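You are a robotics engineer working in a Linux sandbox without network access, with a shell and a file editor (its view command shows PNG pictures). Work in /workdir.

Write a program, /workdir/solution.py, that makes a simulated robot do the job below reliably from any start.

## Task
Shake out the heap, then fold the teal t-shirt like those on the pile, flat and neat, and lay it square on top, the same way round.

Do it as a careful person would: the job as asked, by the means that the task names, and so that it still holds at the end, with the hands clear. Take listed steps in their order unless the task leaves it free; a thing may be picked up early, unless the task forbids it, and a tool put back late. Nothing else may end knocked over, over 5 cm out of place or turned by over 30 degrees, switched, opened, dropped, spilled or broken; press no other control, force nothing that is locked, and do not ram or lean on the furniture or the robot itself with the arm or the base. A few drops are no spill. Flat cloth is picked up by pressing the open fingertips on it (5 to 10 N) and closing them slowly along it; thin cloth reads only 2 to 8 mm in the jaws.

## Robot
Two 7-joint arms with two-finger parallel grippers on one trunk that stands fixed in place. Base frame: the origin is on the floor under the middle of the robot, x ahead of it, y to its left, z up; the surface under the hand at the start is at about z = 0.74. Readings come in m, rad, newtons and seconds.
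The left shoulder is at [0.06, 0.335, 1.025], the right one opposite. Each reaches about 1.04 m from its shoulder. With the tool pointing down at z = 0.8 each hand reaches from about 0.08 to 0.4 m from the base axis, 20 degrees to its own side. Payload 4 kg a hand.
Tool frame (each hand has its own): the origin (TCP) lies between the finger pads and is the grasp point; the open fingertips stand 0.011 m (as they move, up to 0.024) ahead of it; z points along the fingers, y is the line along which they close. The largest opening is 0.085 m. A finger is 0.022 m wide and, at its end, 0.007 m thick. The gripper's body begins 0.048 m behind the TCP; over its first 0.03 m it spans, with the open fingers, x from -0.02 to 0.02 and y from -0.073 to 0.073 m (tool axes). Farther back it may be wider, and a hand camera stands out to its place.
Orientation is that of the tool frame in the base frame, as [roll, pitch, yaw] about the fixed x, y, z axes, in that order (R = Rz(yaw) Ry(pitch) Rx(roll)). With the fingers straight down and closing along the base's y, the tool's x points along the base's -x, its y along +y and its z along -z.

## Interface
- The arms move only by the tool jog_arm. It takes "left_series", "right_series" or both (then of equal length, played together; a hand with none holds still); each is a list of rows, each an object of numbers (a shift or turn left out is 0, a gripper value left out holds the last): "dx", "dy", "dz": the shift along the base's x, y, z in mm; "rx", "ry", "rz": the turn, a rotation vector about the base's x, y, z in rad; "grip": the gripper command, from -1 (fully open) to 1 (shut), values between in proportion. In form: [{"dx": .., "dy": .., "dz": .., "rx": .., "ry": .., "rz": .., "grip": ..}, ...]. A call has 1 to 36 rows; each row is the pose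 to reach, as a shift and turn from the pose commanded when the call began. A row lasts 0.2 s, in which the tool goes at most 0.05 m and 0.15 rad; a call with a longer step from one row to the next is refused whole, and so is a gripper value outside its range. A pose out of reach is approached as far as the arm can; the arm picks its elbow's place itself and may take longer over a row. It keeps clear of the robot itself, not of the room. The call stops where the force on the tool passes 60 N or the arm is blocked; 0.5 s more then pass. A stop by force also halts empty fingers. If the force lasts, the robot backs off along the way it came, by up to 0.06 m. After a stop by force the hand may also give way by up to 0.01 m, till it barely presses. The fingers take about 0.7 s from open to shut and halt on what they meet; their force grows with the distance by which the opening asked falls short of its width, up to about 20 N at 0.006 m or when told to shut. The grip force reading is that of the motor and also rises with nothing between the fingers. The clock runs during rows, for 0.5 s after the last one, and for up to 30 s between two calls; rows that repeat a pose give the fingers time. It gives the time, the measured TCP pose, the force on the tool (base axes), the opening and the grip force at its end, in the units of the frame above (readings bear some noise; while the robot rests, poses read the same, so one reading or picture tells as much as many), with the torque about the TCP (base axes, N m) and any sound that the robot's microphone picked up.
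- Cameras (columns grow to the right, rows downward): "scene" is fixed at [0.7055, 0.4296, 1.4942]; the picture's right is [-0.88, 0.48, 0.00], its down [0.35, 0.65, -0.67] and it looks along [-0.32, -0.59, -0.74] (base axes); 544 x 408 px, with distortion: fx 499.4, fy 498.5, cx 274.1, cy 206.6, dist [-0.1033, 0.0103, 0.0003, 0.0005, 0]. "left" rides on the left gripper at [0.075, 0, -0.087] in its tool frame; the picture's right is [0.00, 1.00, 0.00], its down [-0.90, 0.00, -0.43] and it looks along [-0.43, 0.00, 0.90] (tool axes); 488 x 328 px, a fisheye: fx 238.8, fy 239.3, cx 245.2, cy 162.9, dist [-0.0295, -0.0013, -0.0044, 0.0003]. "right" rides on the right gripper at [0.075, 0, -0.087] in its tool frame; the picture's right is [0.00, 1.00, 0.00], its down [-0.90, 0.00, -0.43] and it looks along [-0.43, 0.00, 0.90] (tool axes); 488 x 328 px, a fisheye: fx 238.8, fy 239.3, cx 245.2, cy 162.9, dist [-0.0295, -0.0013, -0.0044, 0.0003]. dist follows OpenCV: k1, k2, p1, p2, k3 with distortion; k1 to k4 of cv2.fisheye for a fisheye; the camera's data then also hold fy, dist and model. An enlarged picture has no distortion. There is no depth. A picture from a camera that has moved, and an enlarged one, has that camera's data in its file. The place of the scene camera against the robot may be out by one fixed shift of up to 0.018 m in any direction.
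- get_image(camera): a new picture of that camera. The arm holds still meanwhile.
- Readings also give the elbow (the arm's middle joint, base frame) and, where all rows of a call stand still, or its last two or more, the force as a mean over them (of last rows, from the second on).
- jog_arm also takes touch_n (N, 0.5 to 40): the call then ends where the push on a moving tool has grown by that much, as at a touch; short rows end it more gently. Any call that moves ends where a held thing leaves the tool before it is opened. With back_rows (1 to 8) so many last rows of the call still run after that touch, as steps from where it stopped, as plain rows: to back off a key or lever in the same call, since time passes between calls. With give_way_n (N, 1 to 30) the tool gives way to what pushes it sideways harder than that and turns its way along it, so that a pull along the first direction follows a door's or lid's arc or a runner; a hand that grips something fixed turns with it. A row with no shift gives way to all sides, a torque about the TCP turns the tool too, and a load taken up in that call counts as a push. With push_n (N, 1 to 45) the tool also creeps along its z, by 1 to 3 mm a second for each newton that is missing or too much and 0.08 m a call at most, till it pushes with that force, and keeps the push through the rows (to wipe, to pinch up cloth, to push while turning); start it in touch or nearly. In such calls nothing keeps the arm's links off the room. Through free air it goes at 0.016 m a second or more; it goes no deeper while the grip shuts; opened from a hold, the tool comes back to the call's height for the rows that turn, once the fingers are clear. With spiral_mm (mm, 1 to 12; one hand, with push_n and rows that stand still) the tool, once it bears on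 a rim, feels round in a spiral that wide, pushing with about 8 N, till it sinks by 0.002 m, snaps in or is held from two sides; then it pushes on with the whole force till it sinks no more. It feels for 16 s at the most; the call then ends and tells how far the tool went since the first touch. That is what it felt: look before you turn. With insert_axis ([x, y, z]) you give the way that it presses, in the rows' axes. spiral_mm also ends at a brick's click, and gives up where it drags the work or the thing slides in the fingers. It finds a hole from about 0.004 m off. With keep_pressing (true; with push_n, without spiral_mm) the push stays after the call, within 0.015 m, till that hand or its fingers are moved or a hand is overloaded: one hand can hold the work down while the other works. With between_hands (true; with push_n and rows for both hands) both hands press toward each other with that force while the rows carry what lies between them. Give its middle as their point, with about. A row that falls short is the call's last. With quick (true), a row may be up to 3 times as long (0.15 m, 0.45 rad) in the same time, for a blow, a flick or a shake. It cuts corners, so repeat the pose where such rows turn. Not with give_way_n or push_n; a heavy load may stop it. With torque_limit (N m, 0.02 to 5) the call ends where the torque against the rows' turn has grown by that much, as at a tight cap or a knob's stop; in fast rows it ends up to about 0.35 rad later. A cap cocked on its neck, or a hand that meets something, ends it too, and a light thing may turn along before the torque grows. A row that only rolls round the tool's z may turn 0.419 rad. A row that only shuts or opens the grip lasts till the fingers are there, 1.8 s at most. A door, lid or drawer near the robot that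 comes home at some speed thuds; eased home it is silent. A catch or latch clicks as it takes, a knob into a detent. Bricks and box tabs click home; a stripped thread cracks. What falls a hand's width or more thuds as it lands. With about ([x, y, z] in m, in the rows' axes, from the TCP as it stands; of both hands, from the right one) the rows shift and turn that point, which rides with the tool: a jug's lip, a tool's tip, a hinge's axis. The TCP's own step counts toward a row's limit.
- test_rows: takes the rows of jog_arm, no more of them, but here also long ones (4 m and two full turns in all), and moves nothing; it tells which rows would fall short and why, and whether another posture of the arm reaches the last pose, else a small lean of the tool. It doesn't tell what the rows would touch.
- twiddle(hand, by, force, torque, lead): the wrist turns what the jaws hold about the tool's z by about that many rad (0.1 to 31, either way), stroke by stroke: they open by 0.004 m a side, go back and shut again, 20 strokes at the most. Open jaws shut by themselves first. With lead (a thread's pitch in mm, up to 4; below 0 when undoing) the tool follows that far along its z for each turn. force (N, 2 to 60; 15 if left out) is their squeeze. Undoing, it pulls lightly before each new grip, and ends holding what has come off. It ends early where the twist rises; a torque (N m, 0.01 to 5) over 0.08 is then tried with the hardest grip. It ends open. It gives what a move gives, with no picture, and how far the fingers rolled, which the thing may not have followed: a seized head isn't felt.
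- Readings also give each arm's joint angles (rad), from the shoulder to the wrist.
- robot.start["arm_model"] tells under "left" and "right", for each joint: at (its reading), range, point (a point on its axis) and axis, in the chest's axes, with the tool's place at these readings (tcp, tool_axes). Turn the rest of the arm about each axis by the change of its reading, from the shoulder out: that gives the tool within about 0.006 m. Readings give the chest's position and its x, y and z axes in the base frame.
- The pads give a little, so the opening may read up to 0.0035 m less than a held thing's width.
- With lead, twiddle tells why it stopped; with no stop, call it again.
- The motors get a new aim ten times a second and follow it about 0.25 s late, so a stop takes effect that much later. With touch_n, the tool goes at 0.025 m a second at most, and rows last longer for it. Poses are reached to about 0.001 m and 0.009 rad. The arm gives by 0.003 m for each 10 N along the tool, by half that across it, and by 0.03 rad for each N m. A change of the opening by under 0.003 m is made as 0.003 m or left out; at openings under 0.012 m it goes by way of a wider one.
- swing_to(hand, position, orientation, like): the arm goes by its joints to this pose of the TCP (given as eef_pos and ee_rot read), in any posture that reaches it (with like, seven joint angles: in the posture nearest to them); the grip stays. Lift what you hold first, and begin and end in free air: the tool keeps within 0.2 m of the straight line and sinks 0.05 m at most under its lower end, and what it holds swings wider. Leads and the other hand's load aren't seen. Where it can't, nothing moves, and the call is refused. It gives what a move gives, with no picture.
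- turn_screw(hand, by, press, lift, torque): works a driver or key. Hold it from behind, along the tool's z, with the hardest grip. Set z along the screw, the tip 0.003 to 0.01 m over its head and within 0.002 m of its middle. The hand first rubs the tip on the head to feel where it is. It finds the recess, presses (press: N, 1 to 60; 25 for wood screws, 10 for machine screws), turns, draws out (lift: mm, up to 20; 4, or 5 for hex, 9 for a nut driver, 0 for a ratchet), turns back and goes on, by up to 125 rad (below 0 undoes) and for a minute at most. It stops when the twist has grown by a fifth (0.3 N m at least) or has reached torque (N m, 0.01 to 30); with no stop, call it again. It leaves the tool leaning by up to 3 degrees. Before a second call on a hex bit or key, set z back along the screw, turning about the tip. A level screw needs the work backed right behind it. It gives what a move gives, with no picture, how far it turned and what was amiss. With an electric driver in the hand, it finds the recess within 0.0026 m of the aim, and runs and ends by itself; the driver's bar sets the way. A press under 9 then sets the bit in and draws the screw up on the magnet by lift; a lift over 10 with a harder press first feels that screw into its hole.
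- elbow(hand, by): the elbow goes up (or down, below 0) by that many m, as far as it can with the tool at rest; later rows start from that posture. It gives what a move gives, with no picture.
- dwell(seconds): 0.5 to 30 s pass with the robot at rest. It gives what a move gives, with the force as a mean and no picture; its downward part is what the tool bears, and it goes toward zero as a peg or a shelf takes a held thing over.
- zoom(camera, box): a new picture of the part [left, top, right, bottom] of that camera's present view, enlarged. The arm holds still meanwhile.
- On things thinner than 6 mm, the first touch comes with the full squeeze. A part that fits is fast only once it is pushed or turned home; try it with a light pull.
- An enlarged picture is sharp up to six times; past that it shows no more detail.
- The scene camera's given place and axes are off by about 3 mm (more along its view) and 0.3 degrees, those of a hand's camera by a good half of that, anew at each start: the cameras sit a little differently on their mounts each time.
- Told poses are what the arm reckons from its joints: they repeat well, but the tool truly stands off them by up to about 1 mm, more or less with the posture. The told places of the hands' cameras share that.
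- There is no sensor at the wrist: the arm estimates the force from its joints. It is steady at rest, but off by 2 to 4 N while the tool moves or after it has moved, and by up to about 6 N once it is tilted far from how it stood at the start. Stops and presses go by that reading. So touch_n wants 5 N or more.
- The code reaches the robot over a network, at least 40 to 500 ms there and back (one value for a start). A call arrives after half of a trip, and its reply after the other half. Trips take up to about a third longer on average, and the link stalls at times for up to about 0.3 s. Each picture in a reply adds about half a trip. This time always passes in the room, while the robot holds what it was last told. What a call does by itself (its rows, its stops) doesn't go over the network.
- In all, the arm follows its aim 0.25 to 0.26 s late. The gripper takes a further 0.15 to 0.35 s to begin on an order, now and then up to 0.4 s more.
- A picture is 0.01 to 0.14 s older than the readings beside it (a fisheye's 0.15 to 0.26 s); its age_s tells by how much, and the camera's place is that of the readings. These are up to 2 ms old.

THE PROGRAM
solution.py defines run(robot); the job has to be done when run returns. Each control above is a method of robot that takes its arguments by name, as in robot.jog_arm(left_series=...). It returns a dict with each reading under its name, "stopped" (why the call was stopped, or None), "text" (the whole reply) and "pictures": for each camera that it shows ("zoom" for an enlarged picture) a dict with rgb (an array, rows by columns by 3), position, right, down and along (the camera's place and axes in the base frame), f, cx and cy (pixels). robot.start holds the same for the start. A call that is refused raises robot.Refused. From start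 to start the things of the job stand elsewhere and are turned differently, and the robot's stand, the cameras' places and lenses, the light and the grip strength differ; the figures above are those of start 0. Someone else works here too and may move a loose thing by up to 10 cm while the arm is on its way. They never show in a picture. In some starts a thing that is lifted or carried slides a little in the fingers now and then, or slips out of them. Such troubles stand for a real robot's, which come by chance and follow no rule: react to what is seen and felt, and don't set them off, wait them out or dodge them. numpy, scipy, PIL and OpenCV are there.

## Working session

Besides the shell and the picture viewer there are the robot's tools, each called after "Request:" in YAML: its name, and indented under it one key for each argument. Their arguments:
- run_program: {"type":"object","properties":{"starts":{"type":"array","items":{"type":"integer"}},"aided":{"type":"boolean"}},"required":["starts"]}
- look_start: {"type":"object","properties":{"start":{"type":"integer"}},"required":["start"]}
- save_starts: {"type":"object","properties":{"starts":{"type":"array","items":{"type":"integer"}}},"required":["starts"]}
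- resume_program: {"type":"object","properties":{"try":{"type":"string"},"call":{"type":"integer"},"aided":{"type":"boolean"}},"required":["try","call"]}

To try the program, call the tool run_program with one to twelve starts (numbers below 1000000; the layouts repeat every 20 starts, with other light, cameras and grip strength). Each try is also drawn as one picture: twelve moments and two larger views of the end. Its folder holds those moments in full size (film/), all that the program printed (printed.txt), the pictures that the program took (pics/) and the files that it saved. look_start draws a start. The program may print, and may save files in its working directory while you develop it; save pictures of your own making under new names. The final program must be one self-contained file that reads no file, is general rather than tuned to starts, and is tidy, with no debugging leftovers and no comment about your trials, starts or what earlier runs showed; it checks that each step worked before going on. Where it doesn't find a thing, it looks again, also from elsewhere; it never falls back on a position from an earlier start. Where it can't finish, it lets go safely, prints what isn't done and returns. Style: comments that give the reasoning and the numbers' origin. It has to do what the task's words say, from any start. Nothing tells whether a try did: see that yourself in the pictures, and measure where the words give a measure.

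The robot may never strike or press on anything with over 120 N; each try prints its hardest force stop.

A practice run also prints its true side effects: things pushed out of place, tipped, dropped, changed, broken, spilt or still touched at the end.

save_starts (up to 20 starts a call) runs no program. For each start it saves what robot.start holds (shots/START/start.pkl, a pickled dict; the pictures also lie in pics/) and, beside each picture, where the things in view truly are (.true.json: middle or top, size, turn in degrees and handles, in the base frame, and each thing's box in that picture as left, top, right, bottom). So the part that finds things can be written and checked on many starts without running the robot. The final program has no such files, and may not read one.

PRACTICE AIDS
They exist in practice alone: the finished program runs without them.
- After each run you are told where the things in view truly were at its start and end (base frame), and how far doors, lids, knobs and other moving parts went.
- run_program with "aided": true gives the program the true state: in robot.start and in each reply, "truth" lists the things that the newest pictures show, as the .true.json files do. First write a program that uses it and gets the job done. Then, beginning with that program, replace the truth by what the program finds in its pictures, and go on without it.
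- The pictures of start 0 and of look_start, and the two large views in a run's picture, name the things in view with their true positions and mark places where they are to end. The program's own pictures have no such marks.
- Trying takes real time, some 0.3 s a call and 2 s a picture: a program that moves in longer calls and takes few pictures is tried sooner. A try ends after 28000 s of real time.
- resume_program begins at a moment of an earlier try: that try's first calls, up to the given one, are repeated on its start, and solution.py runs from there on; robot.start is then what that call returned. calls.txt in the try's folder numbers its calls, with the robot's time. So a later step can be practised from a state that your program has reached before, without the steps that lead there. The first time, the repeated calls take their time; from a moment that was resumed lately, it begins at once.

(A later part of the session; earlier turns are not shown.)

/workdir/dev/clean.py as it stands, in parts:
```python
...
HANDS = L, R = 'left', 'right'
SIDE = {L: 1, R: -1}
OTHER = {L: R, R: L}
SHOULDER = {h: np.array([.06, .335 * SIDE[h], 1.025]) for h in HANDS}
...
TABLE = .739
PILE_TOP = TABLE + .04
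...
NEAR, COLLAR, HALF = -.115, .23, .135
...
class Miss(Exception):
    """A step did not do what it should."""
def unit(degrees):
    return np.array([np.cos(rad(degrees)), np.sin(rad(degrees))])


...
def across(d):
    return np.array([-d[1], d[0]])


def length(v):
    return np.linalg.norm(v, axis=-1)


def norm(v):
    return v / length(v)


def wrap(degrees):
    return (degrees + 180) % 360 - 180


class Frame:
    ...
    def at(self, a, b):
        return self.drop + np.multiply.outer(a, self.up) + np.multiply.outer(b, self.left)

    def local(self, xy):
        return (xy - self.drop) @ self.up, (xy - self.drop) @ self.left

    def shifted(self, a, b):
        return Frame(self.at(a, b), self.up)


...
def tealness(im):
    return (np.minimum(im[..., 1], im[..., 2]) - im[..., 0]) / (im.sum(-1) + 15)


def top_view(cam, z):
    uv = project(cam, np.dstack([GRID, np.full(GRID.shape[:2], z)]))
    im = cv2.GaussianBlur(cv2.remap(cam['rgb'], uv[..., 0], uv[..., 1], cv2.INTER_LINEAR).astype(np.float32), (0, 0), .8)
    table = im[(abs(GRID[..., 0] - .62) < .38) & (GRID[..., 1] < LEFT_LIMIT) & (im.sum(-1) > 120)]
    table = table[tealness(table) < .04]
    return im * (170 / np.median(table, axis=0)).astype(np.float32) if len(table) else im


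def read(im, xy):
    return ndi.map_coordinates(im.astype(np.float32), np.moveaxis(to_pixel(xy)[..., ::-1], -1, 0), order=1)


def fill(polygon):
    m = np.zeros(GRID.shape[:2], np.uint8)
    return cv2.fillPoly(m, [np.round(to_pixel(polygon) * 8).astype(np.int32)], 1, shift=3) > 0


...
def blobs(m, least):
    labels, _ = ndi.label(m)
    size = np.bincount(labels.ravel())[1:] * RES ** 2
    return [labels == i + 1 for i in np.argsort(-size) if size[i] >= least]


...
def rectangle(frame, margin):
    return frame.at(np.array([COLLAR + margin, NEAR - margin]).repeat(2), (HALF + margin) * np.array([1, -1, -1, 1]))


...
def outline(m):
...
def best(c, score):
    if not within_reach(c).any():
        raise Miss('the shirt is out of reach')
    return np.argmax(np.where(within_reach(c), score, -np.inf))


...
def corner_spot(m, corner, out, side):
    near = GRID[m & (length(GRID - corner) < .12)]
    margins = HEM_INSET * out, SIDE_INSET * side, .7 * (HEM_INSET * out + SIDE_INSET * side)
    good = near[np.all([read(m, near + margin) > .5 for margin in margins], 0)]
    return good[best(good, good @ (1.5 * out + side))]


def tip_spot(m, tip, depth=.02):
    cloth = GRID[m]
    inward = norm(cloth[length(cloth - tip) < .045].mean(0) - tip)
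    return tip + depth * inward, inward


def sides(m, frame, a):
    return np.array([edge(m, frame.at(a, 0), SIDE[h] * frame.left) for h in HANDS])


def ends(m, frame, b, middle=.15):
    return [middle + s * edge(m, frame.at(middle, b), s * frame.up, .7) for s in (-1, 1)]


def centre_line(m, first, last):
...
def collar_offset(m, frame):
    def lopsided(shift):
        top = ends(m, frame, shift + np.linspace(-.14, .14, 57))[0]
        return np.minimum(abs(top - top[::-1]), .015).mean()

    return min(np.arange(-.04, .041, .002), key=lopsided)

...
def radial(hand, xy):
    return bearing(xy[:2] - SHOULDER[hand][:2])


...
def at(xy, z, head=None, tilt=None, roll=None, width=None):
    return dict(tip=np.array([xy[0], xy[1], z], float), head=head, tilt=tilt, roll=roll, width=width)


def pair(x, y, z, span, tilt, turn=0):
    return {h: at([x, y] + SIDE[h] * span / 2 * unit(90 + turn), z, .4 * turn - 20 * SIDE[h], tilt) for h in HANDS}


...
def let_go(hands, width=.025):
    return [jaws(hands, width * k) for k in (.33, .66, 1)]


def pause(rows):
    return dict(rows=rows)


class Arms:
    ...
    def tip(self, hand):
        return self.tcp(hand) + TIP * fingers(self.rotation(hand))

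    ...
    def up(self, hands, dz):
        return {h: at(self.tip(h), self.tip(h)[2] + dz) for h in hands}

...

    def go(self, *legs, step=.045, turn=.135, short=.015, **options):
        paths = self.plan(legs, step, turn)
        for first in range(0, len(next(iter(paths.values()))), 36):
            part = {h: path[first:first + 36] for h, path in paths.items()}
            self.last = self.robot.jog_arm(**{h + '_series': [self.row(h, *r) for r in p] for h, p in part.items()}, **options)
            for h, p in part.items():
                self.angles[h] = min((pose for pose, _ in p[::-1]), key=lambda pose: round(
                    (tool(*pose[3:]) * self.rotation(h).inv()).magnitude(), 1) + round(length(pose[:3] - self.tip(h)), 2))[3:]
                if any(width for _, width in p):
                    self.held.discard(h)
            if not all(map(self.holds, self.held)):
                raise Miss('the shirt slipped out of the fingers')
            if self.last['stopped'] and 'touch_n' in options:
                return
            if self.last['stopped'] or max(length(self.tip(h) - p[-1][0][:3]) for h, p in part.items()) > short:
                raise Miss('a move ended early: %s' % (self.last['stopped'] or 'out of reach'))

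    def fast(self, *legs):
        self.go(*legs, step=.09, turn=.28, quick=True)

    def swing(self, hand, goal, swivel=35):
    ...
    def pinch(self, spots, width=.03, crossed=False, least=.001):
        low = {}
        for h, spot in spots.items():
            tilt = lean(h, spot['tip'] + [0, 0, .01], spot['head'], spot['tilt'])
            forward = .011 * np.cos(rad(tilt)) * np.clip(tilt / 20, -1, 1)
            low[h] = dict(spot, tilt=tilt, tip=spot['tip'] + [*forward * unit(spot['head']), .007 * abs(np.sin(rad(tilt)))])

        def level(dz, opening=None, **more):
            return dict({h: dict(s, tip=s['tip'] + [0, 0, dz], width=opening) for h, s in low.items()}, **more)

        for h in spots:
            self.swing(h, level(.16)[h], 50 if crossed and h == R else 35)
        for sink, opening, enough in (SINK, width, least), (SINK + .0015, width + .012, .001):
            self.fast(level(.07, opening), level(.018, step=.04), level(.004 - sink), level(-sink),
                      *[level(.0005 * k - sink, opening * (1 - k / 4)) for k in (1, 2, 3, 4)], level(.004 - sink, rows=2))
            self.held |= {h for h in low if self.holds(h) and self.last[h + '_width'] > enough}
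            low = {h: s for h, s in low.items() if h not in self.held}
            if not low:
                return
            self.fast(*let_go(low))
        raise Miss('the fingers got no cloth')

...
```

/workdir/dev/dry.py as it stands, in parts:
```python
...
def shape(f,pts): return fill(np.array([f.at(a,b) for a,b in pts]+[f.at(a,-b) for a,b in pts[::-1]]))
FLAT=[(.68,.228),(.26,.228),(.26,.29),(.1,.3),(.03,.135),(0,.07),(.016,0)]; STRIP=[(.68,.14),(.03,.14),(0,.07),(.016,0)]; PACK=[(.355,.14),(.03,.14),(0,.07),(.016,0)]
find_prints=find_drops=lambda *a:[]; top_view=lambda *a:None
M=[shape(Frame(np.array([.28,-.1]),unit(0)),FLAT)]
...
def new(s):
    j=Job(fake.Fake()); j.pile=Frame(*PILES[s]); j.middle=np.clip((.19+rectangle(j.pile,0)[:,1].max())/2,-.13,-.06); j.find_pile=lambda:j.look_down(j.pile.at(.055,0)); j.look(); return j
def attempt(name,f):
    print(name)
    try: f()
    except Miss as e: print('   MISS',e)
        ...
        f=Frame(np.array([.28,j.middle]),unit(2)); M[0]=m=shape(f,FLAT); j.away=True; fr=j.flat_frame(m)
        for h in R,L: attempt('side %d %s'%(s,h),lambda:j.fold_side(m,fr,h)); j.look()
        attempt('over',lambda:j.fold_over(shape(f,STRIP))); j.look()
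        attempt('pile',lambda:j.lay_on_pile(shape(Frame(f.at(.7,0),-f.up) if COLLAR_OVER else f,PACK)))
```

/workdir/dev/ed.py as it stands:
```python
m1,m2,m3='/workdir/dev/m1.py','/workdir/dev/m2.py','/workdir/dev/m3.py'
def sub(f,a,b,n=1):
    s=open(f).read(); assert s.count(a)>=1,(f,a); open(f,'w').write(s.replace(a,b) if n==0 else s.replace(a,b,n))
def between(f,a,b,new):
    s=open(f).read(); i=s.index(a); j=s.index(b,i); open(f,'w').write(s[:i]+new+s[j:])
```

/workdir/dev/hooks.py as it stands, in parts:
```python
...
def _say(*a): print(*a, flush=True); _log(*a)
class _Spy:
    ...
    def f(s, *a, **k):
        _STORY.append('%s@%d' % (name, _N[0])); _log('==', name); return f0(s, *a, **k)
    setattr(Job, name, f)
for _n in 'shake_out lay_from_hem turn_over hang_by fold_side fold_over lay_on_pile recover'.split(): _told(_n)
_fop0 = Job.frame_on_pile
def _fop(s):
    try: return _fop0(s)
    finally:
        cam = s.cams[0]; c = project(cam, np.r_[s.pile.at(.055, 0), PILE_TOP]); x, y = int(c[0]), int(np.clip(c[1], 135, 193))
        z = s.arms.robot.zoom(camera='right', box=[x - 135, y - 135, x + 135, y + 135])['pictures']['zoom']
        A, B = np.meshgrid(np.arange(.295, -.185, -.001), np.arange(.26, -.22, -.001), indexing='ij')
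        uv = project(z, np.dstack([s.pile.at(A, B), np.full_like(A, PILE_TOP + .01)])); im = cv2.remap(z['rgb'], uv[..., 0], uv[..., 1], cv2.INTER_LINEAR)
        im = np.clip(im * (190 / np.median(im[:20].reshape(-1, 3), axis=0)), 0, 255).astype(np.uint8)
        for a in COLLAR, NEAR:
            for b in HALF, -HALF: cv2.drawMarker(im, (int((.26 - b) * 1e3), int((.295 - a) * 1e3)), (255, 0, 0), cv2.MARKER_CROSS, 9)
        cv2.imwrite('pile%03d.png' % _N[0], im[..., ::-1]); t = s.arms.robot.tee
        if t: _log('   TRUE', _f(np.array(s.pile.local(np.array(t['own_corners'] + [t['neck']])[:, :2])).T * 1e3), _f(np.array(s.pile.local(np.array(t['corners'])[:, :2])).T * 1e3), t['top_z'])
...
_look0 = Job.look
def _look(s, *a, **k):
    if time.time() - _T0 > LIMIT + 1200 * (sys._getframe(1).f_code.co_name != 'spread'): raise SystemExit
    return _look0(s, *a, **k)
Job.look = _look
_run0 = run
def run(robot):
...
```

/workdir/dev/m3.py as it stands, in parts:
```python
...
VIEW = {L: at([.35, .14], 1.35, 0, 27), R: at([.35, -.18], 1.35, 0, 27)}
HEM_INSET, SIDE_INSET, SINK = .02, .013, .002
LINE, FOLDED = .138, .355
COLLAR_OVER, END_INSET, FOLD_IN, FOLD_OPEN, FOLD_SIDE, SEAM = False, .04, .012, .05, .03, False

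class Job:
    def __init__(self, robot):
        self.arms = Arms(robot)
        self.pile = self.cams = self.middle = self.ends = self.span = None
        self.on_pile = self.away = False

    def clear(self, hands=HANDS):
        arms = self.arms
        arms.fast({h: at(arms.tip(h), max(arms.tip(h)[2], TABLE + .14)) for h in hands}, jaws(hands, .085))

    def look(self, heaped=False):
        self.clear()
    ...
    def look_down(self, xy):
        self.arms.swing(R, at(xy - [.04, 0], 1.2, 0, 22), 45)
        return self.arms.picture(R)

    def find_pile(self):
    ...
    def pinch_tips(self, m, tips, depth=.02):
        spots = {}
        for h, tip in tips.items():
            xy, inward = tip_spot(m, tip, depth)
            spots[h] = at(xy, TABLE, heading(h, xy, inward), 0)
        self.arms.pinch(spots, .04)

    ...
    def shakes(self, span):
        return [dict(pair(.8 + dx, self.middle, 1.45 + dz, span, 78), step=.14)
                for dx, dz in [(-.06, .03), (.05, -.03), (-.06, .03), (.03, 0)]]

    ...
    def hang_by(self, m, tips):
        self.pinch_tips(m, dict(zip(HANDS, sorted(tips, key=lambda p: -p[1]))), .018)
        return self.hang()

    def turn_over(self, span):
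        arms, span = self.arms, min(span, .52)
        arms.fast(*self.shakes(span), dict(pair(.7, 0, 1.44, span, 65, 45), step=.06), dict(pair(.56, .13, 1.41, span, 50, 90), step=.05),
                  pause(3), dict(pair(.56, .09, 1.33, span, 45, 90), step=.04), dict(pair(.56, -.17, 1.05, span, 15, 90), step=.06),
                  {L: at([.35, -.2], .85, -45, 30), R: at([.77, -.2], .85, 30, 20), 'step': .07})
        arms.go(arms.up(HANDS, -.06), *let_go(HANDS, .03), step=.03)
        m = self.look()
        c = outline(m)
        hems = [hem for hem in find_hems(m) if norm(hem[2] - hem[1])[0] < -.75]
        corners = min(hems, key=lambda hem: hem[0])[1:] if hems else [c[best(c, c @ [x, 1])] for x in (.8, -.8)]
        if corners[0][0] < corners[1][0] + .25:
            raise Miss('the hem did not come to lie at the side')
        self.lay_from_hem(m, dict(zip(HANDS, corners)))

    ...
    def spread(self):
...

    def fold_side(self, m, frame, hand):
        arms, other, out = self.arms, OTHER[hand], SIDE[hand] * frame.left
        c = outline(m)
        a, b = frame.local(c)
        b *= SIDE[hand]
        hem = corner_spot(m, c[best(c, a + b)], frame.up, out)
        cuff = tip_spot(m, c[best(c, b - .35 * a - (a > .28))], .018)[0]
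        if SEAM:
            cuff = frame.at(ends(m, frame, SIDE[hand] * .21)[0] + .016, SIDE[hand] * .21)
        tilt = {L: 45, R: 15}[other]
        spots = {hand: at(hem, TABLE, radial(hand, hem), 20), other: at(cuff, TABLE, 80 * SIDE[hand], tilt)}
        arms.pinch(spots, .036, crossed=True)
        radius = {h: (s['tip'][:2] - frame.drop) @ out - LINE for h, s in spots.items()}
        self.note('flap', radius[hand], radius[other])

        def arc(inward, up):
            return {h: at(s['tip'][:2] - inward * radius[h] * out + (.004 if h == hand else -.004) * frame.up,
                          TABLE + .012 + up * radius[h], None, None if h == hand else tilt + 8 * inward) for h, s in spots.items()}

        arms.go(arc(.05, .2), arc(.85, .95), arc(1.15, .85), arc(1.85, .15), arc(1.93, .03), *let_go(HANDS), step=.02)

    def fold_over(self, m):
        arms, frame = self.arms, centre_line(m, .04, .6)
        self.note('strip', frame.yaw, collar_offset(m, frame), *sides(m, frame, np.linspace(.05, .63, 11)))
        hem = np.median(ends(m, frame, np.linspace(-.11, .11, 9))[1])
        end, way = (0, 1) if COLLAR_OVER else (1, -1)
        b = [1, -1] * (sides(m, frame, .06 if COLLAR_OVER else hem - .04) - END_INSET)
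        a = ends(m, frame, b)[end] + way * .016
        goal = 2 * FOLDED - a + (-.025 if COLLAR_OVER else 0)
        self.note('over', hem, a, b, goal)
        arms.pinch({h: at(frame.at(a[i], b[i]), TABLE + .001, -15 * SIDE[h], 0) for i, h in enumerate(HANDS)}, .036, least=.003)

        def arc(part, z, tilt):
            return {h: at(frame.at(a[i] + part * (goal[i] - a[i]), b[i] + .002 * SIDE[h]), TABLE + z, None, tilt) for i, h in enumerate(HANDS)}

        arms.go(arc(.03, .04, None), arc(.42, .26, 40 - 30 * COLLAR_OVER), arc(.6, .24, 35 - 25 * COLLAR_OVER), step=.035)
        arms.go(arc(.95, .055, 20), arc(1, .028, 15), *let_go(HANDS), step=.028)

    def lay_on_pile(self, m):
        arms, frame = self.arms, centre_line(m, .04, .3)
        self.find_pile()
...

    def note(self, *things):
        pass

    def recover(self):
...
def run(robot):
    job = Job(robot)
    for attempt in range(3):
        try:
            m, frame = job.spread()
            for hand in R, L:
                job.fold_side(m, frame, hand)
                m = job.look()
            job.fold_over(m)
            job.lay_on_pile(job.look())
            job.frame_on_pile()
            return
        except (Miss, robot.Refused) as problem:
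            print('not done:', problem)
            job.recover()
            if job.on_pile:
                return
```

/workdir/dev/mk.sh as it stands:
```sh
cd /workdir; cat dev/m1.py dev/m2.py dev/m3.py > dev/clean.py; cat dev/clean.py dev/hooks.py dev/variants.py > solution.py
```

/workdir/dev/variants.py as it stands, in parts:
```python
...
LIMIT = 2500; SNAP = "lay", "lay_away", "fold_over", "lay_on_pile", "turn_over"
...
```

View /workdir/pics/t.png

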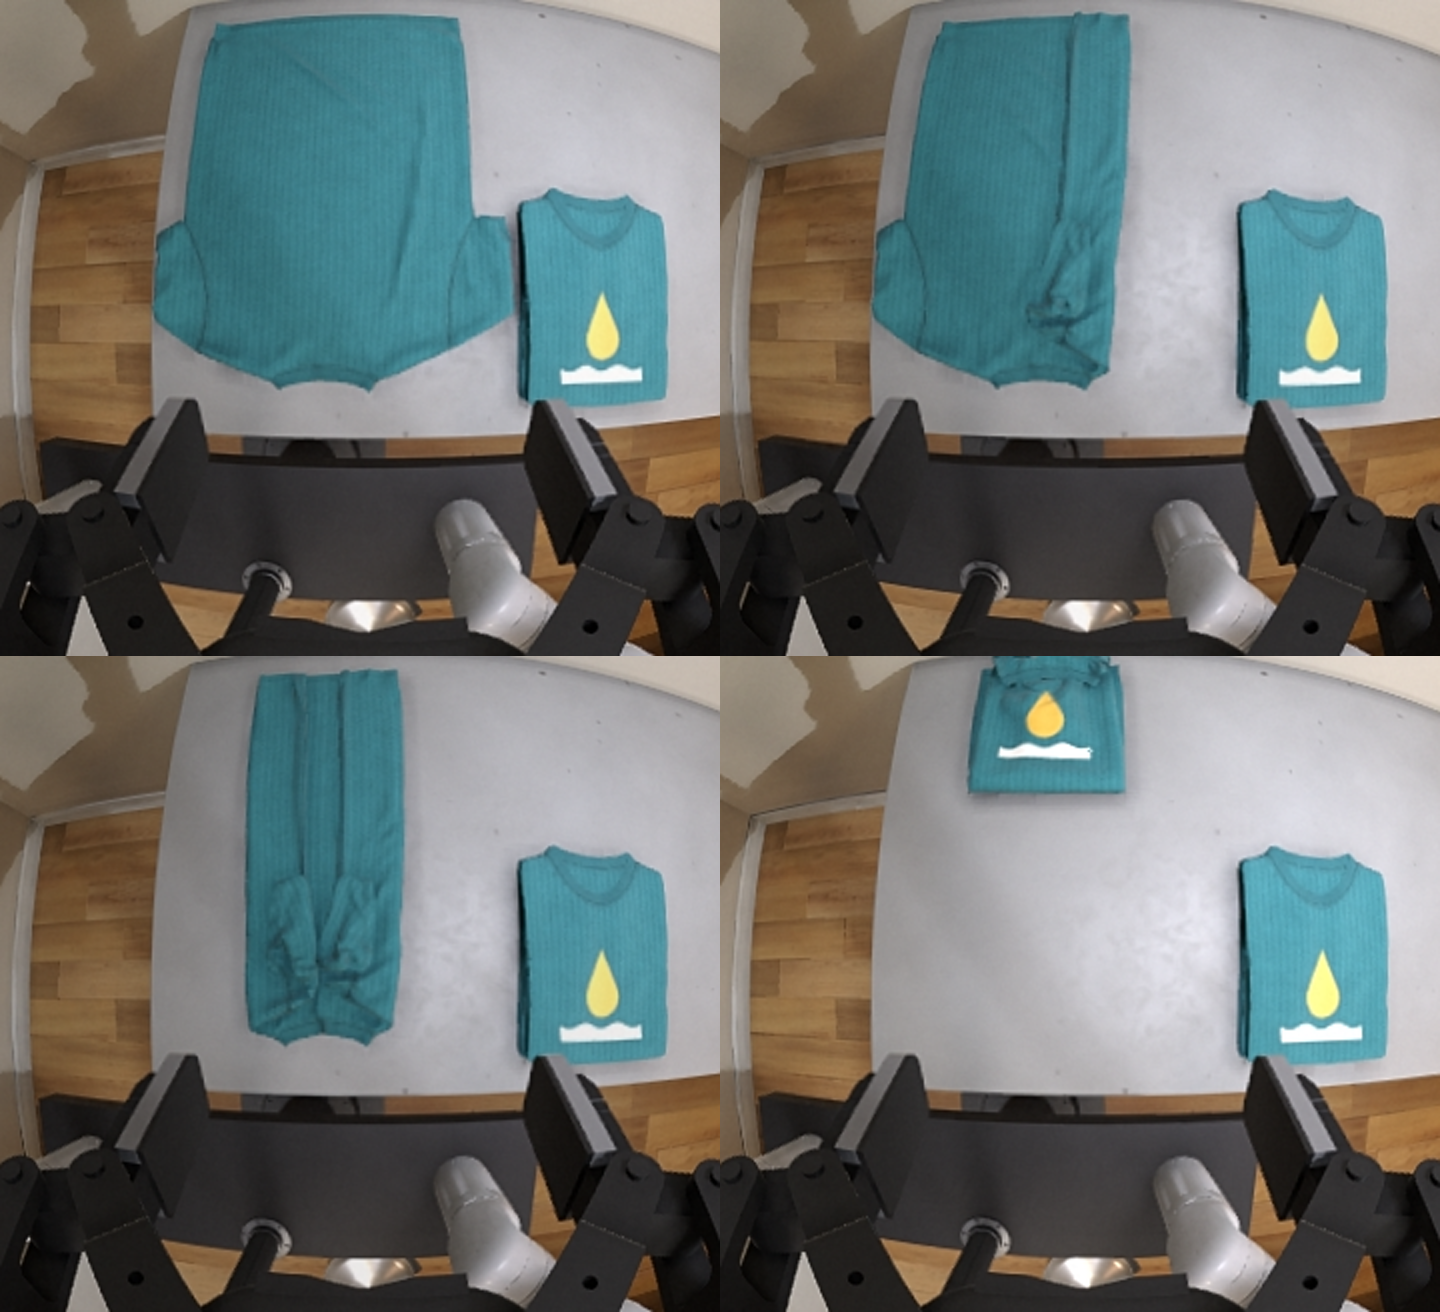

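```bash
cd /workdir; cp dev/m3.py dev/m3_r18.py; python3 - <<'E'
exec(open('/workdir/dev/ed.py').read())
between(m3,"LINE, FOLDED =","\n\n\nclass Job","""LINE, CUFF_LINE, FOLDED = .138, .143, .333
END_INSET, FOLD_IN, FOLD_OPEN, FOLD_SIDE, TAUT, SPREAD = .025, .014, .056, .043, .004, .004""")
between(m3,"        arms, span = self.arms, min(span, .52)\n","        m = self.look()\n        c = outline(m)\n        hems","""        arms, span = self.arms, min(span, .5)

        def both(y, z, tilt, step):
            return {L: at([.585 - span / 2, y], z, -60, tilt), R: at([.585 + span / 2, y], z, 30, tilt), 'step': step}

        halfway = pair(.72, 0, 1.44, span, 70, 45)
        halfway[L]['head'] = -45
        arms.fast(*self.shakes(span), dict(halfway, step=.06), both(.12, 1.41, 65, .05), pause(3), both(.08, 1.33, 55, .04),
                  both(-.16, 1.05, 40, .06), both(-.19, .85, 30, .07))
        arms.go(arms.up(HANDS, -.06), *let_go(HANDS, .03), step=.03)
""")
between(m3,"    def fold_side(","    def note(",'''    def fold_side(self, m, frame, hand):
        arms, other, out = self.arms, OTHER[hand], SIDE[hand] * frame.left
        c = outline(m)
        a, b = frame.local(c)
        b *= SIDE[hand]
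        hem = corner_spot(m, c[best(c, a + b)], frame.up, out)
        cuff = tip_spot(m, c[best(c, b - .35 * a - (a > .28))], .018)[0]
        tilt = {L: 45, R: 15}[other]
        spots = {hand: at(hem, TABLE, radial(hand, hem), 20), other: at(cuff, TABLE, 80 * SIDE[hand], tilt)}
        arms.pinch(spots, .036, crossed=True)
        radius = {hand: (hem - frame.drop) @ out - LINE, other: (cuff - frame.drop) @ out - CUFF_LINE}
        self.note('flap', radius[hand], radius[other])

        def arc(inward, up):
            return {h: at(s['tip'][:2] - inward * radius[h] * out + (TAUT if h == hand else -TAUT) * frame.up,
                          TABLE + .012 + up * radius[h], None, None if h == hand else tilt + 8 * inward) for h, s in spots.items()}

        arms.go(arc(.05, .2), arc(.85, .95), arc(1.15, .85), arc(1.85, .15), arc(1.9, .03), *let_go(HANDS), step=.02)
        return self.tuck(frame, hand)

    def tuck(self, frame, hand):
        arms = self.arms
        for tries_left in 2, 1, 0:
            m = self.look()
            c = outline(m)
            a, b = frame.local(c)
            i = np.argmax(b * SIDE[hand])
            self.note('widest', a[i], b[i])
            if abs(b[i]) < LINE + .02:
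                return m
            if a[i] > .35 or not tries_left:
                raise Miss('the side did not stay folded in')
            self.pinch_tips(m, {hand: c[i]}, .013)
            middle, end = (frame.at(a[i], SIDE[hand] * to) for to in (LINE - .01, .06))
            arms.go(arms.up([hand], .03), {hand: at(middle, TABLE + .07)}, {hand: at(end, TABLE + .03)}, *let_go([hand]), step=.025)

    def fold_over(self, m):
        arms, frame = self.arms, centre_line(m, .04, .6)
        widths = sides(m, frame, np.linspace(.1, .62, 11))
        self.note('strip', frame.yaw, collar_offset(m, frame), *widths)
        if widths.min() < LINE - .04:
            raise Miss('the sides were folded too far')
        b = [1, -1] * np.clip(widths[:, 0] - END_INSET, .095, .115)
        a = ends(m, frame, b)[0] + .018
        self.note('over', a, b)
        arms.pinch({h: at(frame.at(a[i], b[i]), TABLE + .001, -15 * SIDE[h], 0) for i, h in enumerate(HANDS)}, .036, least=.003)

        def arc(part, z, tilt):
            return {h: at(frame.at(a[i] + 2 * part * (FOLDED - a[i]), b[i] + .002 * SIDE[h]), TABLE + z, None, tilt) for i, h in enumerate(HANDS)}

        arms.go(arc(.03, .04, None), arc(.42, .26, 10), arc(.6, .24, 10), step=.035)
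        arms.go(arc(.95, .055, 20), arc(1, .028, 15), *let_go(HANDS), step=.028)

    def lay_on_pile(self, m):
        arms, frame = self.arms, centre_line(m, .1, .26)
        drops = [f.drop for cam in self.cams for f in find_prints(top_view(cam, TABLE + .028)) if read(m, f.drop[None])[0]]
        if not drops:
            raise Miss('the print does not show on the folded shirt')
        b = [1, -1] * (sides(m, frame, .05) - FOLD_SIDE)
        spots = frame.at(ends(m, frame, b)[0] + FOLD_IN, b)
        here, span = Frame(spots.mean(0), -across(norm(spots[0] - spots[1]))), length(spots[0] - spots[1]) + SPREAD
        to_drop, aside = here.local(np.mean(drops, 0))
        self.note('packet', frame.yaw, here.yaw, to_drop, aside, *sides(m, frame, np.linspace(.04, .28, 7)))
        self.find_pile()
        arms.pinch({h: at(xy, TABLE + .002, here.yaw - 90, tilt) for h, xy, tilt in zip(HANDS, spots, (25, -10))}, FOLD_OPEN, least=.0055)
        size = to_drop + .218
        goal = self.pile.shifted(-(.097 + to_drop - .018) / 2, 0)

        def hands(left, right, yaw, head, tilt):
            way = radial(R, right)
            return {L: at(left, left[2], head, tilt), R: at(right, right[2], way, 0, yaw - 90 - way), 'far': .724}

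        def ridge(f, a, z, head, tilt):
            return hands(np.r_[f.at(a, span / 2), z], np.r_[f.at(a, -span / 2), z], f.yaw, head, tilt)

        for skew in range(16):
            cos, sin = unit(skew)
            along = unit(goal.yaw + skew - 90)
            left = np.r_[goal.at(size + .012, span / 2) - size * sin * along, PILE_TOP + .018 + size * cos]
            if length(left - SHOULDER[L]) < 1.052:
                break
        right, lower = left + span * np.r_[cos * along, sin], np.r_[.025 * across(along), .055]
        self.note('start', size, float(skew))
        arms.go(ridge(here, .005, TABLE + .04, here.yaw - 90, 25), ridge(here, .1, PILE_TOP + size + .03, -75, 45), step=.03)
        self.on_pile = True
        arms.go(hands(left, right, goal.yaw + skew, radial(L, left), 70), pause(5), step=.03, short=.03)
        arms.go(hands(left - lower, right - lower, goal.yaw + skew, radial(L, left), 70), ridge(goal, .035, PILE_TOP + .05, -80, 45),
                ridge(goal, 0, PILE_TOP + .022, -85, 40), *let_go(HANDS), step=.025)
        self.clear()
        arms.swing(L, VIEW[L], 55)

    def check_pile(self):
        self.cams = [self.look_down(self.pile.at(.055, 0))]
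        found = [f for f in find_prints(top_view(self.cams[0], PILE_TOP + .025)) if length(f.drop - self.pile.drop) < .15]
        teal = tealness(top_view(self.cams[0], PILE_TOP + .008))
        m = ndi.binary_fill_holes(blobs(teal > np.median(teal[fill(rectangle(self.pile, 0))]) / 2, .003)[0])
        a, b = self.pile.local(outline(m))
        self.note('outline', a.min(), a.max(), *sides(m, self.pile, np.linspace(-.09, .19, 8)))
        if not found:
            raise Miss('the print does not show on the pile')
        self.note('on pile', *self.pile.local(found[0].drop), found[0].yaw - self.pile.yaw)
        if length(found[0].drop - self.pile.drop) > .02 or abs(wrap(found[0].yaw - self.pile.yaw)) > 5:
            raise Miss('the shirt does not lie square on the pile')
        if max(NEAR - .007 - a.min(), a.max() - COLLAR - .007, abs(b).max() - HALF - .004) > .022:
            raise Miss('the shirt sticks out beyond the pile')

    def take_back(self):
        arms = self.arms
        self.clear()
        arms.swing(L, VIEW[L], 55)
        self.on_pile = False
        for a, b in (.12, .05), (-.06, 0), (.12, -.08):
            xy = self.pile.at(a, b)
            try:
                arms.pinch({R: at(xy, PILE_TOP + .003, radial(R, xy), 0)}, .04)
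            except Miss:
                arms.fast(arms.up([R], .1))
                continue
            arms.go({R: at(self.pile.at(.15, 0), PILE_TOP + .55, 0, 45)})
            return self.recover()

''')
between(m3,"            for hand in R, L:\n                job.fold_side","zzzz" if 0 else "        except (Miss","""            for hand in R, L:
                m = job.fold_side(m, frame, hand)
            job.fold_over(m)
            job.lay_on_pile(job.look())
            job.check_pile()
            return
""")
sub(m3,"""        try:
            m, frame = job.spread()""","""        try:
            if job.on_pile:
                job.take_back()
            m, frame = job.spread()""")
sub(m3,"""            job.recover()
            if job.on_pile:
                return""","""            job.recover()""")
sub(m2,"(SINK + .0015, width + .012, .001)","(SINK + .0025, width + .012, .001)")
sub(m2,"level(.004 - sink, rows=2))","level(.008 - sink, rows=2))")
sub(m2,"short=.015","short=.02")
h='/workdir/dev/hooks.py'
sub(h,"Job.frame_on_pile","Job.check_pile",0)
sub(h,"lay_on_pile recover'","lay_on_pile recover take_back'")
sub(h,"    try: return _fop0(s)\n","    try:\n        _fop0(s); _say('CHECK OK')\n        if FORCE: raise Miss('forced')\n")
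sub(h,"    if time.time() - _T0 > LIMIT + 1200 *","    if _TAKEN[0] > 1 or time.time() - _T0 > LIMIT + 1500 *")
sub(h,"    return _look0(s, *a, **k)","    _TAKEN[0] *= 2\n    m = _look0(s, *a, **k)\n    if _TAKEN[0]: raise SystemExit\n    return m")
sub(h,"_run0 = run","""_TAKEN = [0]; _tb0 = Job.take_back
def _tb(s):
    if not FORCE: raise SystemExit
    _TAKEN[0] = 1; _tb0(s)
Job.take_back = _tb
_run0 = run""")
v='/workdir/dev/variants.py'
s=open(v).read(); s=s[:s.index('LIMIT =')]
open(v,'w').write(s+'''LIMIT = 3200; SNAP = "fold_over", "lay_on_pile", "turn_over"; FORCE = False
VARIANTS = {2: dict(FORCE=True), 10: dict(), 14: dict(TAUT=-.002), 4: dict(CUFF_LINE=.15, FORCE=True), 17: dict(END_INSET=.015), 18: dict(), 12: dict(), 15: dict(),
            8: dict(), 7: dict(), 11: dict(), 0: dict()}
''')
d='/workdir/dev/dry.py'
sub(d,"find_prints=find_drops=lambda *a:[]","find_drops=lambda *a:[]; PR=[[]]; find_prints=lambda *a:PR[0]")
sub(d,"        for h in R,L: attempt","        j.tuck=lambda *a:m\n        for h in R,L: attempt")
sub(d,"        attempt('pile',lambda:j.lay_on_pile(shape(Frame(f.at(.7,0),-f.up) if COLLAR_OVER else f,PACK)))","""        PR[0]=[f.shifted(.345+.13,0)]; attempt('pile',lambda:j.lay_on_pile(shape(Frame(f.at(.7,0),-f.up),PACK))); PR[0]=[]
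        attempt('back',j.take_back)
if 't' in sys.argv[1]:
    j=new(7); f=Frame(np.array([.28,j.middle]),unit(2)); M[0]=shape(f,STRIP)|shape(f,[(.22,.1),(.15,.2),(.1,.1)])
    for h in R,L: attempt('tuck',lambda:j.tuck(f,h))""")
E
sh dev/mk.sh; cd /tmp/w; python3 /workdir/dev/dry.py uft 2>&1 | grep -v "'look'\|swing gap 0.03" | cut -c1-200
```

```text
hem
    ['lay_again', 'lay_from_hem', 'lay_away'] gap 0.39 low 0.97 q1 [-2.  -2.1] [-0.1 -0.5] [np.float64(0.5), np.float64(0.8)]
    ['lay_again', 'lay_from_hem', 'lay_away'] gap 0.35 low 0.88 q1 [-2.  -2.1] [ 0.3 -0. ] [np.float64(-0.0), np.float64(0.3)]
T
turn
   SHORT left 1 [ 0.329 -0.18   0.81 ] 0.066 [-2.11 -0.68 -3.05  1.95 -0.69 -0.01  0.7 ]
   SHORT left 2 [ 0.329 -0.18   0.81 ] 0.066 [-2.11 -0.68 -3.05  1.95 -0.65 -0.01  0.66]
   SHORT left 3 [ 0.329 -0.18   0.81 ] 0.065 [-2.11 -0.68 -3.05  1.95 -0.61 -0.01  0.62]
   SHORT left 4 [ 0.329 -0.18   0.81 ] 0.065 [-2.11 -0.68 -3.05  1.95 -0.58 -0.01  0.59]
    ['attempt', '<lambda>', 'lay_again', 'turn_over'] gap 0.17 low 0.88 q1 [-2.1 -0.1] [-2.  -0.1] [np.float64(0.6), np.float64(0.3)]
   MISS a move ended early: out of reach
hem
    ['lay_again', 'lay_from_hem', 'lay_away'] gap 0.39 low 0.97 q1 [-2.  -2.1] [ 0.1 -0.6] [np.float64(0.4), np.float64(0.9)]
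    ['lay_again', 'lay_from_hem', 'lay_away'] gap 0.35 low 0.88 q1 [-2.  -2.1] [ 0.4 -0.1] [np.float64(-0.2), np.float64(0.4)]
T
turn
    ['<lambda>', 'lay_again', 'turn_over'] gap 0.14 low 0.94 q1 [-2. -1.] [-0.1  0.4] [np.float64(0.5), np.float64(0.4)]
   SHORT left 0 [ 0.329 -0.18   0.84 ] 0.003 [-2.04 -0.62 -3.05  1.92 -0.57  0.09  0.56]
   SHORT left 1 [ 0.329 -0.18   0.81 ] 0.065 [-2.11 -0.68 -3.05  1.95 -0.56 -0.01  0.57]
   SHORT left 2 [ 0.329 -0.18   0.81 ] 0.065 [-2.11 -0.68 -3.05  1.95 -0.53 -0.01  0.54]
   SHORT left 3 [ 0.329 -0.18   0.81 ] 0.064 [-2.11 -0.68 -3.05  1.95 -0.51 -0.01  0.51]
   SHORT left 4 [ 0.329 -0.18   0.81 ] 0.064 [-2.11 -0.68 -3.05  1.95 -0.48 -0.01  0.49]
    ['attempt', '<lambda>', 'lay_again', 'turn_over'] gap 0.17 low 0.88 q1 [-2.1 -0.1] [-2.  -0.1] [np.float64(0.5), np.float64(0.4)]
   MISS a move ended early: out of reach
     flat 1.969 -0.002 [0.037 0.013 0.005 0.016 0.005 0.016 0.038] [0.683 0.682 0.682 0.682 0.682 0.681 0.681] [0.228 0.228] [0.299 0.301]
side 7 right
    ['<lambda>', 'fold_side', 'pinch'] gap 0.05 low 0.80 q1 [ 0.7 -0.1] [ 0.8 -0.1] [np.float64(-0.0), np.float64(-0.3)]
     flap 0.078 0.14
    ['attempt', '<lambda>', 'fold_side'] gap 0.08 low 0.78 q1 [-0.  -0.1] [0.8 0.2] [np.float64(0.7), np.float64(-0.6)]
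side 7 left
     flap 0.078 0.102
over
     strip 1.872 0.0 [0.14  0.14  0.14  0.141 0.141 0.141 0.14  0.14  0.14  0.141 0.141] [0.141 0.141 0.141 0.14  0.14  0.14  0.141 0.141 0.141 0.141 0.14 ]
     over [0.037 0.037] [ 0.115 -0.115]
pile
     packet 1.948 1.651 0.116 0.0 [0.14  0.139 0.139 0.14  0.141 0.139 0.14 ] [0.139 0.14  0.14  0.141 0.14  0.14  0.141]
     start 0.334 0.0
back
side 8 right
    ['<lambda>', 'fold_side', 'pinch'] gap 0.05 low 0.80 q1 [ 0.6 -0.1] [ 0.8 -0.1] [np.float64(-0.0), np.float64(-0.3)]
    ['attempt', '<lambda>', 'fold_side'] gap 0.09 low 0.78 q1 [-0.  -0.1] [0.8 0.2] [np.float64(0.7), np.float64(-0.6)]
side 8 left
over
pile
     start 0.335 0.0
back
side 12 right
    ['<lambda>', 'fold_side', 'pinch'] gap 0.05 low 0.80 q1 [ 0.7 -0.2] [ 0.8 -0.1] [np.float64(0.1), np.float64(-0.3)]
    ['attempt', '<lambda>', 'fold_side'] gap 0.06 low 0.78 q1 [ 0.1 -0.2] [0.8 0.1] [np.float64(0.7), np.float64(-0.5)]
side 12 left
over
pile
     start 0.335 14.0
back
side 18 right
    ['<lambda>', 'fold_side', 'pinch'] gap 0.05 low 0.80 q1 [ 0.7 -0.2] [ 0.8 -0.1] [np.float64(0.1), np.float64(-0.3)]
    ['attempt', '<lambda>', 'fold_side'] gap 0.06 low 0.78 q1 [ 0.1 -0.2] [0.8 0.1] [np.float64(0.7), np.float64(-0.5)]
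side 18 left
over
pile
     start 0.335 0.0
back
side 10 right
    ['<lambda>', 'fold_side', 'pinch'] gap 0.05 low 0.80 q1 [ 0.7 -0.2] [ 0.8 -0.1] [np.float64(0.1), np.float64(-0.3)]
    ['attempt', '<lambda>', 'fold_side'] gap 0.06 low 0.78 q1 [ 0.1 -0.2] [0.8 0.1] [np.float64(0.7), np.float64(-0.5)]
side 10 left
over
pile
     start 0.335 6.0
back
tuck
   MISS the side did not stay folded in
tuck
   MISS the side did not stay folded in
```

```bash
cd /workdir; sed -n '/== lay_from_hem/,/== fold_side/p' runs/018_start22/log.txt | cut -c1-200;  sed -n '/== lay_from_hem/,/== recover/p' runs/018_start12/log.txt | tail -9 | cut -c1-200; cd /tmp/w; cat > d3.py <<'E'
import sys; sys.argv=['x','']+sys.argv[1:]
exec(open('/workdir/dev/dry.py').read())
j=new(7); r=j.arms.robot; y=j.middle
tr0=fake.track; n=[0]
def tr(h,q,p,Q,*a):
    o=tr0(h,q,p,Q,*a)
    if ON[0] and h=='left':
        print(p.round(2),o[0].round(1),fake.fk(h,o[0],True)[3][3].round(2),'wrist',fake.fk(h,o[0],True)[3][5].round(2))
    return o
ON=[0]; fake.track=tr
m=shape(Frame(np.array([.28,y]),unit(0)),FLAT); c=outline(m); r.span=.53
sp=j.hang_by(m,[c[best(c,c@[-1,y])] for y in(.8,-.8)]); ON[0]=1
def stop(*a): raise Miss('end')
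j.look=stop
attempt('turn',lambda:j.turn_over(sp))
E
python3 d3.py | cut -c1-150
```

```text
== lay_from_hem
41 swing swing<pinch t=165/1240 l[696,172,922] w85.2 F1 q0.0,-0.6 r[340,-180,1371] w85.2 F-3 q-0.7,-0.9 
42 swing swing<pinch t=169/1246 l[696,172,922] w84.8 F1 q0.0,-0.6 r[759,-267,922] w85.2 F-1 q-0.1,-0.1 
43 jog_a pinch<_pinch t=175/1303 l[698,170,767] w3.6 F5 q0.0,-0.7 r[760,-265,765] w3.2 F1 q-0.0,-0.1 
44 jog_a hang<lay_from_hem t=178/1340 l[778,105,1452] w3.6 F-0 q-0.1,-0.3 r[779,-333,1455] w3.2 F-4 q-0.7,0.3 
45 jog_a stretch<_stretch t=180/1356 l[776,122,1452] w3.6 F1 q-0.2,-0.3 r[778,-349,1454] w3.2 F-5 q-0.8,0.3 ["stopped in row 7 (left hand): the force on the tool changed by as much as was asked; the c
  span 0.455
46 jog_a lay_away<lay_from_hem t=186/1409 l[271,130,1441] w3.2 F0 q-1.6,0.1 r[272,-359,1442] w3.2 F-2 q-1.9,0.6 
   snap lay_away
47 jog_a lay_away<lay_from_hem t=190/1456 l[875,110,829] w3.2 F2 q0.2,-0.6 r[875,-339,828] w3.2 F-1 q-0.2,0.0 
   snap lay_away
48 jog_a lay_away<lay_from_hem t=194/1487 l[936,114,768] w30.0 F4 q0.2,-0.4 r[935,-341,767] w30.4 F-4 q-0.2,0.1 
   snap lay_away
49 jog_a clear<look t=196/1500 l[936,113,895] w85.2 F1 q0.2,-0.3 r[935,-341,897] w85.2 F-4 q-0.2,0.1 
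50 swing swing<look t=200/1506 l[340,140,1370] w85.2 F0 q-0.4,-0.9 r[936,-342,897] w85.2 F-3 q-0.2,0.1 
51 swing swing<look t=206/1511 l[340,140,1370] w85.2 F0 q-0.4,-0.9 r[339,-180,1370] w85.2 F-3 q-0.7,-0.9 
   TRUE [[966,108],[968,-348],[427,-364],[438,127],[302,-109]] 0.93
   flat -1 -2 [39,18,7,13,4,15,32] [684,685,682,684,683,682,677] [238,238] [287,296]
== fold_side
55 swing swing<pinch t=222/1741 l[394,124,922] w85.2 F-0 q-0.2,-0.3 r[408,-398,922] w84.8 F-2 q-1.0,0.2 
56 jog_a pinch<_pinch t=226/1784 l[396,123,768] w3.6 F9 q0.0,-0.6 r[410,-398,767] w5.3 F6 q-0.7,-0.2 
57 jog_a hang<hang_by t=229/1823 l[776,130,1453] w3.6 F0 q-0.3,-0.3 r[777,-388,1452] w4.8 F-1 q-0.8,0.3 
58 jog_a stretch<_stretch t=231/1845 l[775,149,1451] w3.6 F-0 q-0.3,-0.2 r[777,-408,1451] w4.8 F-4 q-0.9,0.3 ["stopped in row 7 (right hand): the force on the tool changed by as much as was asked; the
  span 0.542
== turn_over
59 jog_a turn_over<f t=240/1945 l[285,107,1384] w3.6 F-0 q-0.8,-1.2 r[807,83,1360] w4.3 F-2 q-0.0,0.5 ["left hand out of reach, approached as far as the arm can: row 22 (row 22: the arm would meet the
   snap turn_over
== recover
    ['new', 'look', 'clear'] gap 0.23 low 0.97 q1 [0.1 0. ] [0.1 0. ] [np.float64(2.7), np.float64(2.4)]
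turn
[0.72 0.18 1.48] [-0.5  0.3 -1.   1.   0.3  0.6 -0. ] [0.17 0.4  1.43] wrist [0.43 0.28 1.55]
[0.83 0.18 1.42] [-0.3  0.6 -0.9  0.8  0.5  0.5 -0. ] [0.27 0.39 1.38] wrist [0.54 0.28 1.49]
[0.72 0.18 1.48] [-0.5  0.3 -1.   1.   0.3  0.6 -0. ] [0.17 0.4  1.43] wrist [0.43 0.28 1.55]
[0.81 0.18 1.45] [-0.3  0.5 -0.9  0.8  0.5  0.6 -0. ] [0.26 0.39 1.39] wrist [0.52 0.28 1.52]
[0.75 0.18 1.45] [-0.5  0.4 -1.1  0.9  0.3  0.6  0.1] [0.21 0.42 1.41] wrist [0.48 0.31 1.53]
[0.7  0.18 1.45] [-0.8  0.4 -1.3  1.1  0.2  0.7  0.2] [0.17 0.44 1.42] wrist [0.44 0.33 1.53]
[0.64 0.19 1.45] [-1.   0.4 -1.5  1.1  0.   0.7  0.4] [0.13 0.46 1.42] wrist [0.4  0.36 1.54]
[0.58 0.19 1.45] [-1.3  0.4 -1.8  1.2 -0.1  0.8  0.5] [0.09 0.48 1.42] wrist [0.36 0.38 1.55]
[0.53 0.19 1.45] [-1.5  0.4 -2.   1.3 -0.1  0.9  0.5] [0.06 0.5  1.41] wrist [0.32 0.4  1.55]
[0.5  0.18 1.44] [-1.6  0.4 -2.1  1.3 -0.1  0.9  0.5] [0.05 0.51 1.41] wrist [0.3  0.4  1.55]
[0.47 0.18 1.44] [-1.6  0.5 -2.2  1.3 -0.1  1.   0.5] [0.03 0.51 1.4 ] wrist [0.28 0.4  1.55]
[0.44 0.17 1.44] [-1.7  0.5 -2.3  1.4 -0.1  1.   0.5] [0.02 0.52 1.4 ] wrist [0.26 0.39 1.55]
[0.41 0.16 1.43] [-1.8  0.5 -2.4  1.4 -0.1  1.   0.5] [0.01 0.52 1.39] wrist [0.24 0.39 1.55]
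[0.38 0.15 1.43] [-1.8  0.5 -2.5  1.4 -0.1  1.   0.4] [-0.01  0.53  1.39] wrist [0.22 0.39 1.55]
[0.35 0.15 1.42] [-1.8  0.6 -2.5  1.5 -0.1  1.1  0.4] [-0.02  0.54  1.38] wrist [0.2  0.38 1.55]
[0.32 0.14 1.42] [-1.9  0.6 -2.6  1.5 -0.1  1.1  0.4] [-0.02  0.54  1.38] wrist [0.18 0.38 1.55]
[0.32 0.14 1.42] [-1.9  0.6 -2.6  1.5 -0.1  1.1  0.4] [-0.02  0.54  1.38] wrist [0.18 0.38 1.55]
[0.32 0.14 1.42] [-1.9  0.6 -2.6  1.5 -0.1  1.1  0.4] [-0.02  0.54  1.38] wrist [0.18 0.38 1.55]
[0.32 0.14 1.42] [-1.9  0.6 -2.6  1.5 -0.1  1.1  0.4] [-0.02  0.54  1.38] wrist [0.18 0.38 1.55]
[0.32 0.12 1.39] [-1.9  0.5 -2.6  1.5 -0.1  1.1  0.4] [-0.02  0.53  1.39] wrist [0.19 0.36 1.54]
[0.33 0.11 1.37] [-1.9  0.5 -2.6  1.6 -0.1  1.1  0.4] [-0.02  0.52  1.39] wrist [0.19 0.34 1.53]
[0.33 0.1  1.34] [-1.9  0.5 -2.6  1.6 -0.1  1.1  0.4] [-0.02  0.51  1.4 ] wrist [0.2  0.32 1.52]
[0.33 0.06 1.3 ] [-1.9  0.4 -2.7  1.7 -0.1  1.   0.3] [-0.01  0.49  1.41] wrist [0.2  0.27 1.49]
[0.33 0.03 1.26] [-1.9  0.4 -2.7  1.8 -0.1  0.8  0.3] [-0.    0.47  1.42] wrist [0.21 0.23 1.46]
[ 0.33 -0.01  1.23] [-1.9  0.3 -2.7  1.8 -0.1  0.7  0.3] [0.01 0.43 1.43] wrist [0.21 0.19 1.43]
[ 0.33 -0.04  1.19] [-1.8  0.2 -2.7  1.9 -0.1  0.6  0.3] [0.02 0.4  1.44] wrist [0.21 0.15 1.4 ]
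[ 0.33 -0.08  1.15] [-1.8  0.1 -2.7  1.9 -0.2  0.6  0.3] [0.04 0.35 1.44] wrist [0.22 0.11 1.37]
[ 0.33 -0.11  1.11] [-1.8 -0.  -2.7  1.9 -0.2  0.5  0.3] [0.05 0.3  1.45] wrist [0.22 0.07 1.34]
[ 0.33 -0.15  1.07] [-1.8 -0.2 -2.7  1.9 -0.3  0.4  0.3] [0.06 0.25 1.44] wrist [0.23 0.03 1.3 ]
[ 0.33 -0.16  1.  ] [-1.8 -0.3 -2.7  1.9 -0.4  0.4  0.4] [0.07 0.2  1.43] wrist [0.24 0.   1.25]
[ 0.33 -0.17  0.94] [-1.9 -0.4 -2.8  1.9 -0.6  0.3  0.5] [0.1  0.16 1.41] wrist [ 0.24 -0.02  1.2 ]
[ 0.33 -0.18  0.87] [-1.9 -0.6 -2.9  1.9 -0.6  0.2  0.6] [0.13 0.11 1.38] wrist [ 0.25 -0.05  1.14]
[ 0.33 -0.18  0.84] [-2.  -0.6 -3.   1.9 -0.7  0.1  0.7] [0.15 0.1  1.37] wrist [ 0.25 -0.05  1.11]
[ 0.33 -0.18  0.81] [-2.1 -0.7 -3.1  1.9 -0.7 -0.   0.7] [0.18 0.09 1.35] wrist [ 0.28 -0.03  1.08]
   SHORT left 1 [ 0.329 -0.18   0.81 ] 0.066 [-2.11 -0.68 -3.05  1.95 -0.69 -0.01  0.7 ]
[ 0.33 -0.18  0.81] [-2.1 -0.7 -3.1  1.9 -0.6 -0.   0.7] [0.18 0.09 1.35] wrist [ 0.28 -0.03  1.08]
   SHORT left 2 [ 0.329 -0.18   0.81 ] 0.066 [-2.11 -0.68 -3.05  1.95 -0.65 -0.01  0.66]
[ 0.33 -0.18  0.81] [-2.1 -0.7 -3.1  1.9 -0.6 -0.   0.6] [0.18 0.09 1.35] wrist [ 0.28 -0.03  1.08]
   SHORT left 3 [ 0.329 -0.18   0.81 ] 0.065 [-2.11 -0.68 -3.05  1.95 -0.61 -0.01  0.62]
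[ 0.33 -0.18  0.81] [-2.1 -0.7 -3.1  1.9 -0.6 -0.   0.6] [0.18 0.09 1.35] wrist [ 0.28 -0.03  1.08]
   SHORT left 4 [ 0.329 -0.18   0.81 ] 0.065 [-2.11 -0.68 -3.05  1.95 -0.58 -0.01  0.59]
    ['attempt', '<lambda>', 'turn_over'] gap 0.17 low 0.88 q1 [-2.1 -0.1] [-2.  -0.1] [np.float64(0.6), np.float64(0.3)]
   MISS a move ended early: out of reach
```

```bash
cd /workdir; cat > dev/e12.py <<'E'

def run(robot):
    arms = Arms(robot); span = .5
    def show(tag):
        l = arms.last
        print(tag, *['%s %s q%s e%s' % (h[0], arms.tip(h).round(2), np.round(l[h + '_joint angles'], 1), np.round(l[h + '_elbow'], 2)) for h in HANDS], [x[:200] for x in l['text'].split('\n') if 'reach' in x or 'longer' in x], 't %.1f' % l['clock'])
    def both(y, z, tilt, step, x=.585, head=-60):
        return {L: at([x - span / 2, y], z, head, tilt), R: at([max(.585 + span / 2, 0), y], z, 30, tilt), 'step': step}
    for variant in range(3):
        try:
            for h in HANDS: arms.swing(h, VIEW[h], 55)
            for h in HANDS: arms.swing(h, at([.4, -.08 + SIDE[h] * .26], .95, -20 * SIDE[h], 0), 35)
            arms.fast(pair(.72, -.08, 1.15, .45, 45), pair(.8, -.08, 1.45, span, 78)); show('hang')
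            halfway = pair(.72, 0, 1.44, span, 70, 45); halfway[L]['head'] = -45
            arms.fast(dict(halfway, step=.06), both(.12, 1.41, 65, .05), pause(3)); show('top')
            if variant == 0:
                arms.fast(both(.08, 1.33, 55, .04), both(-.16, 1.05, 40, .06)); show('mid')
                arms.fast(both(-.19, .92, 30, .07)); show('end')
            if variant == 1:
                arms.fast(both(.08, 1.33, 55, .04), both(-.03, 1.2, 45, .06)); show('mid')
                arms.fast(both(-.1, 1.08, 30, .06, .78, -30)); show('mid')
                arms.fast(both(-.17, .92, 20, .07, .76, -40)); show('end')
            if variant == 2:
                arms.fast(both(.08, 1.33, 50, .04, .6, -70), both(-.16, 1.05, 10, .06, .65, -70)); show('mid')
                arms.fast(both(-.19, .92, 10, .07, .7, -60)); show('end')
        except (Miss, robot.Refused) as e: show('MISS %s' % e)
E
cat dev/clean.py dev/e12.py > solution.py
```

```text
(no output)
```

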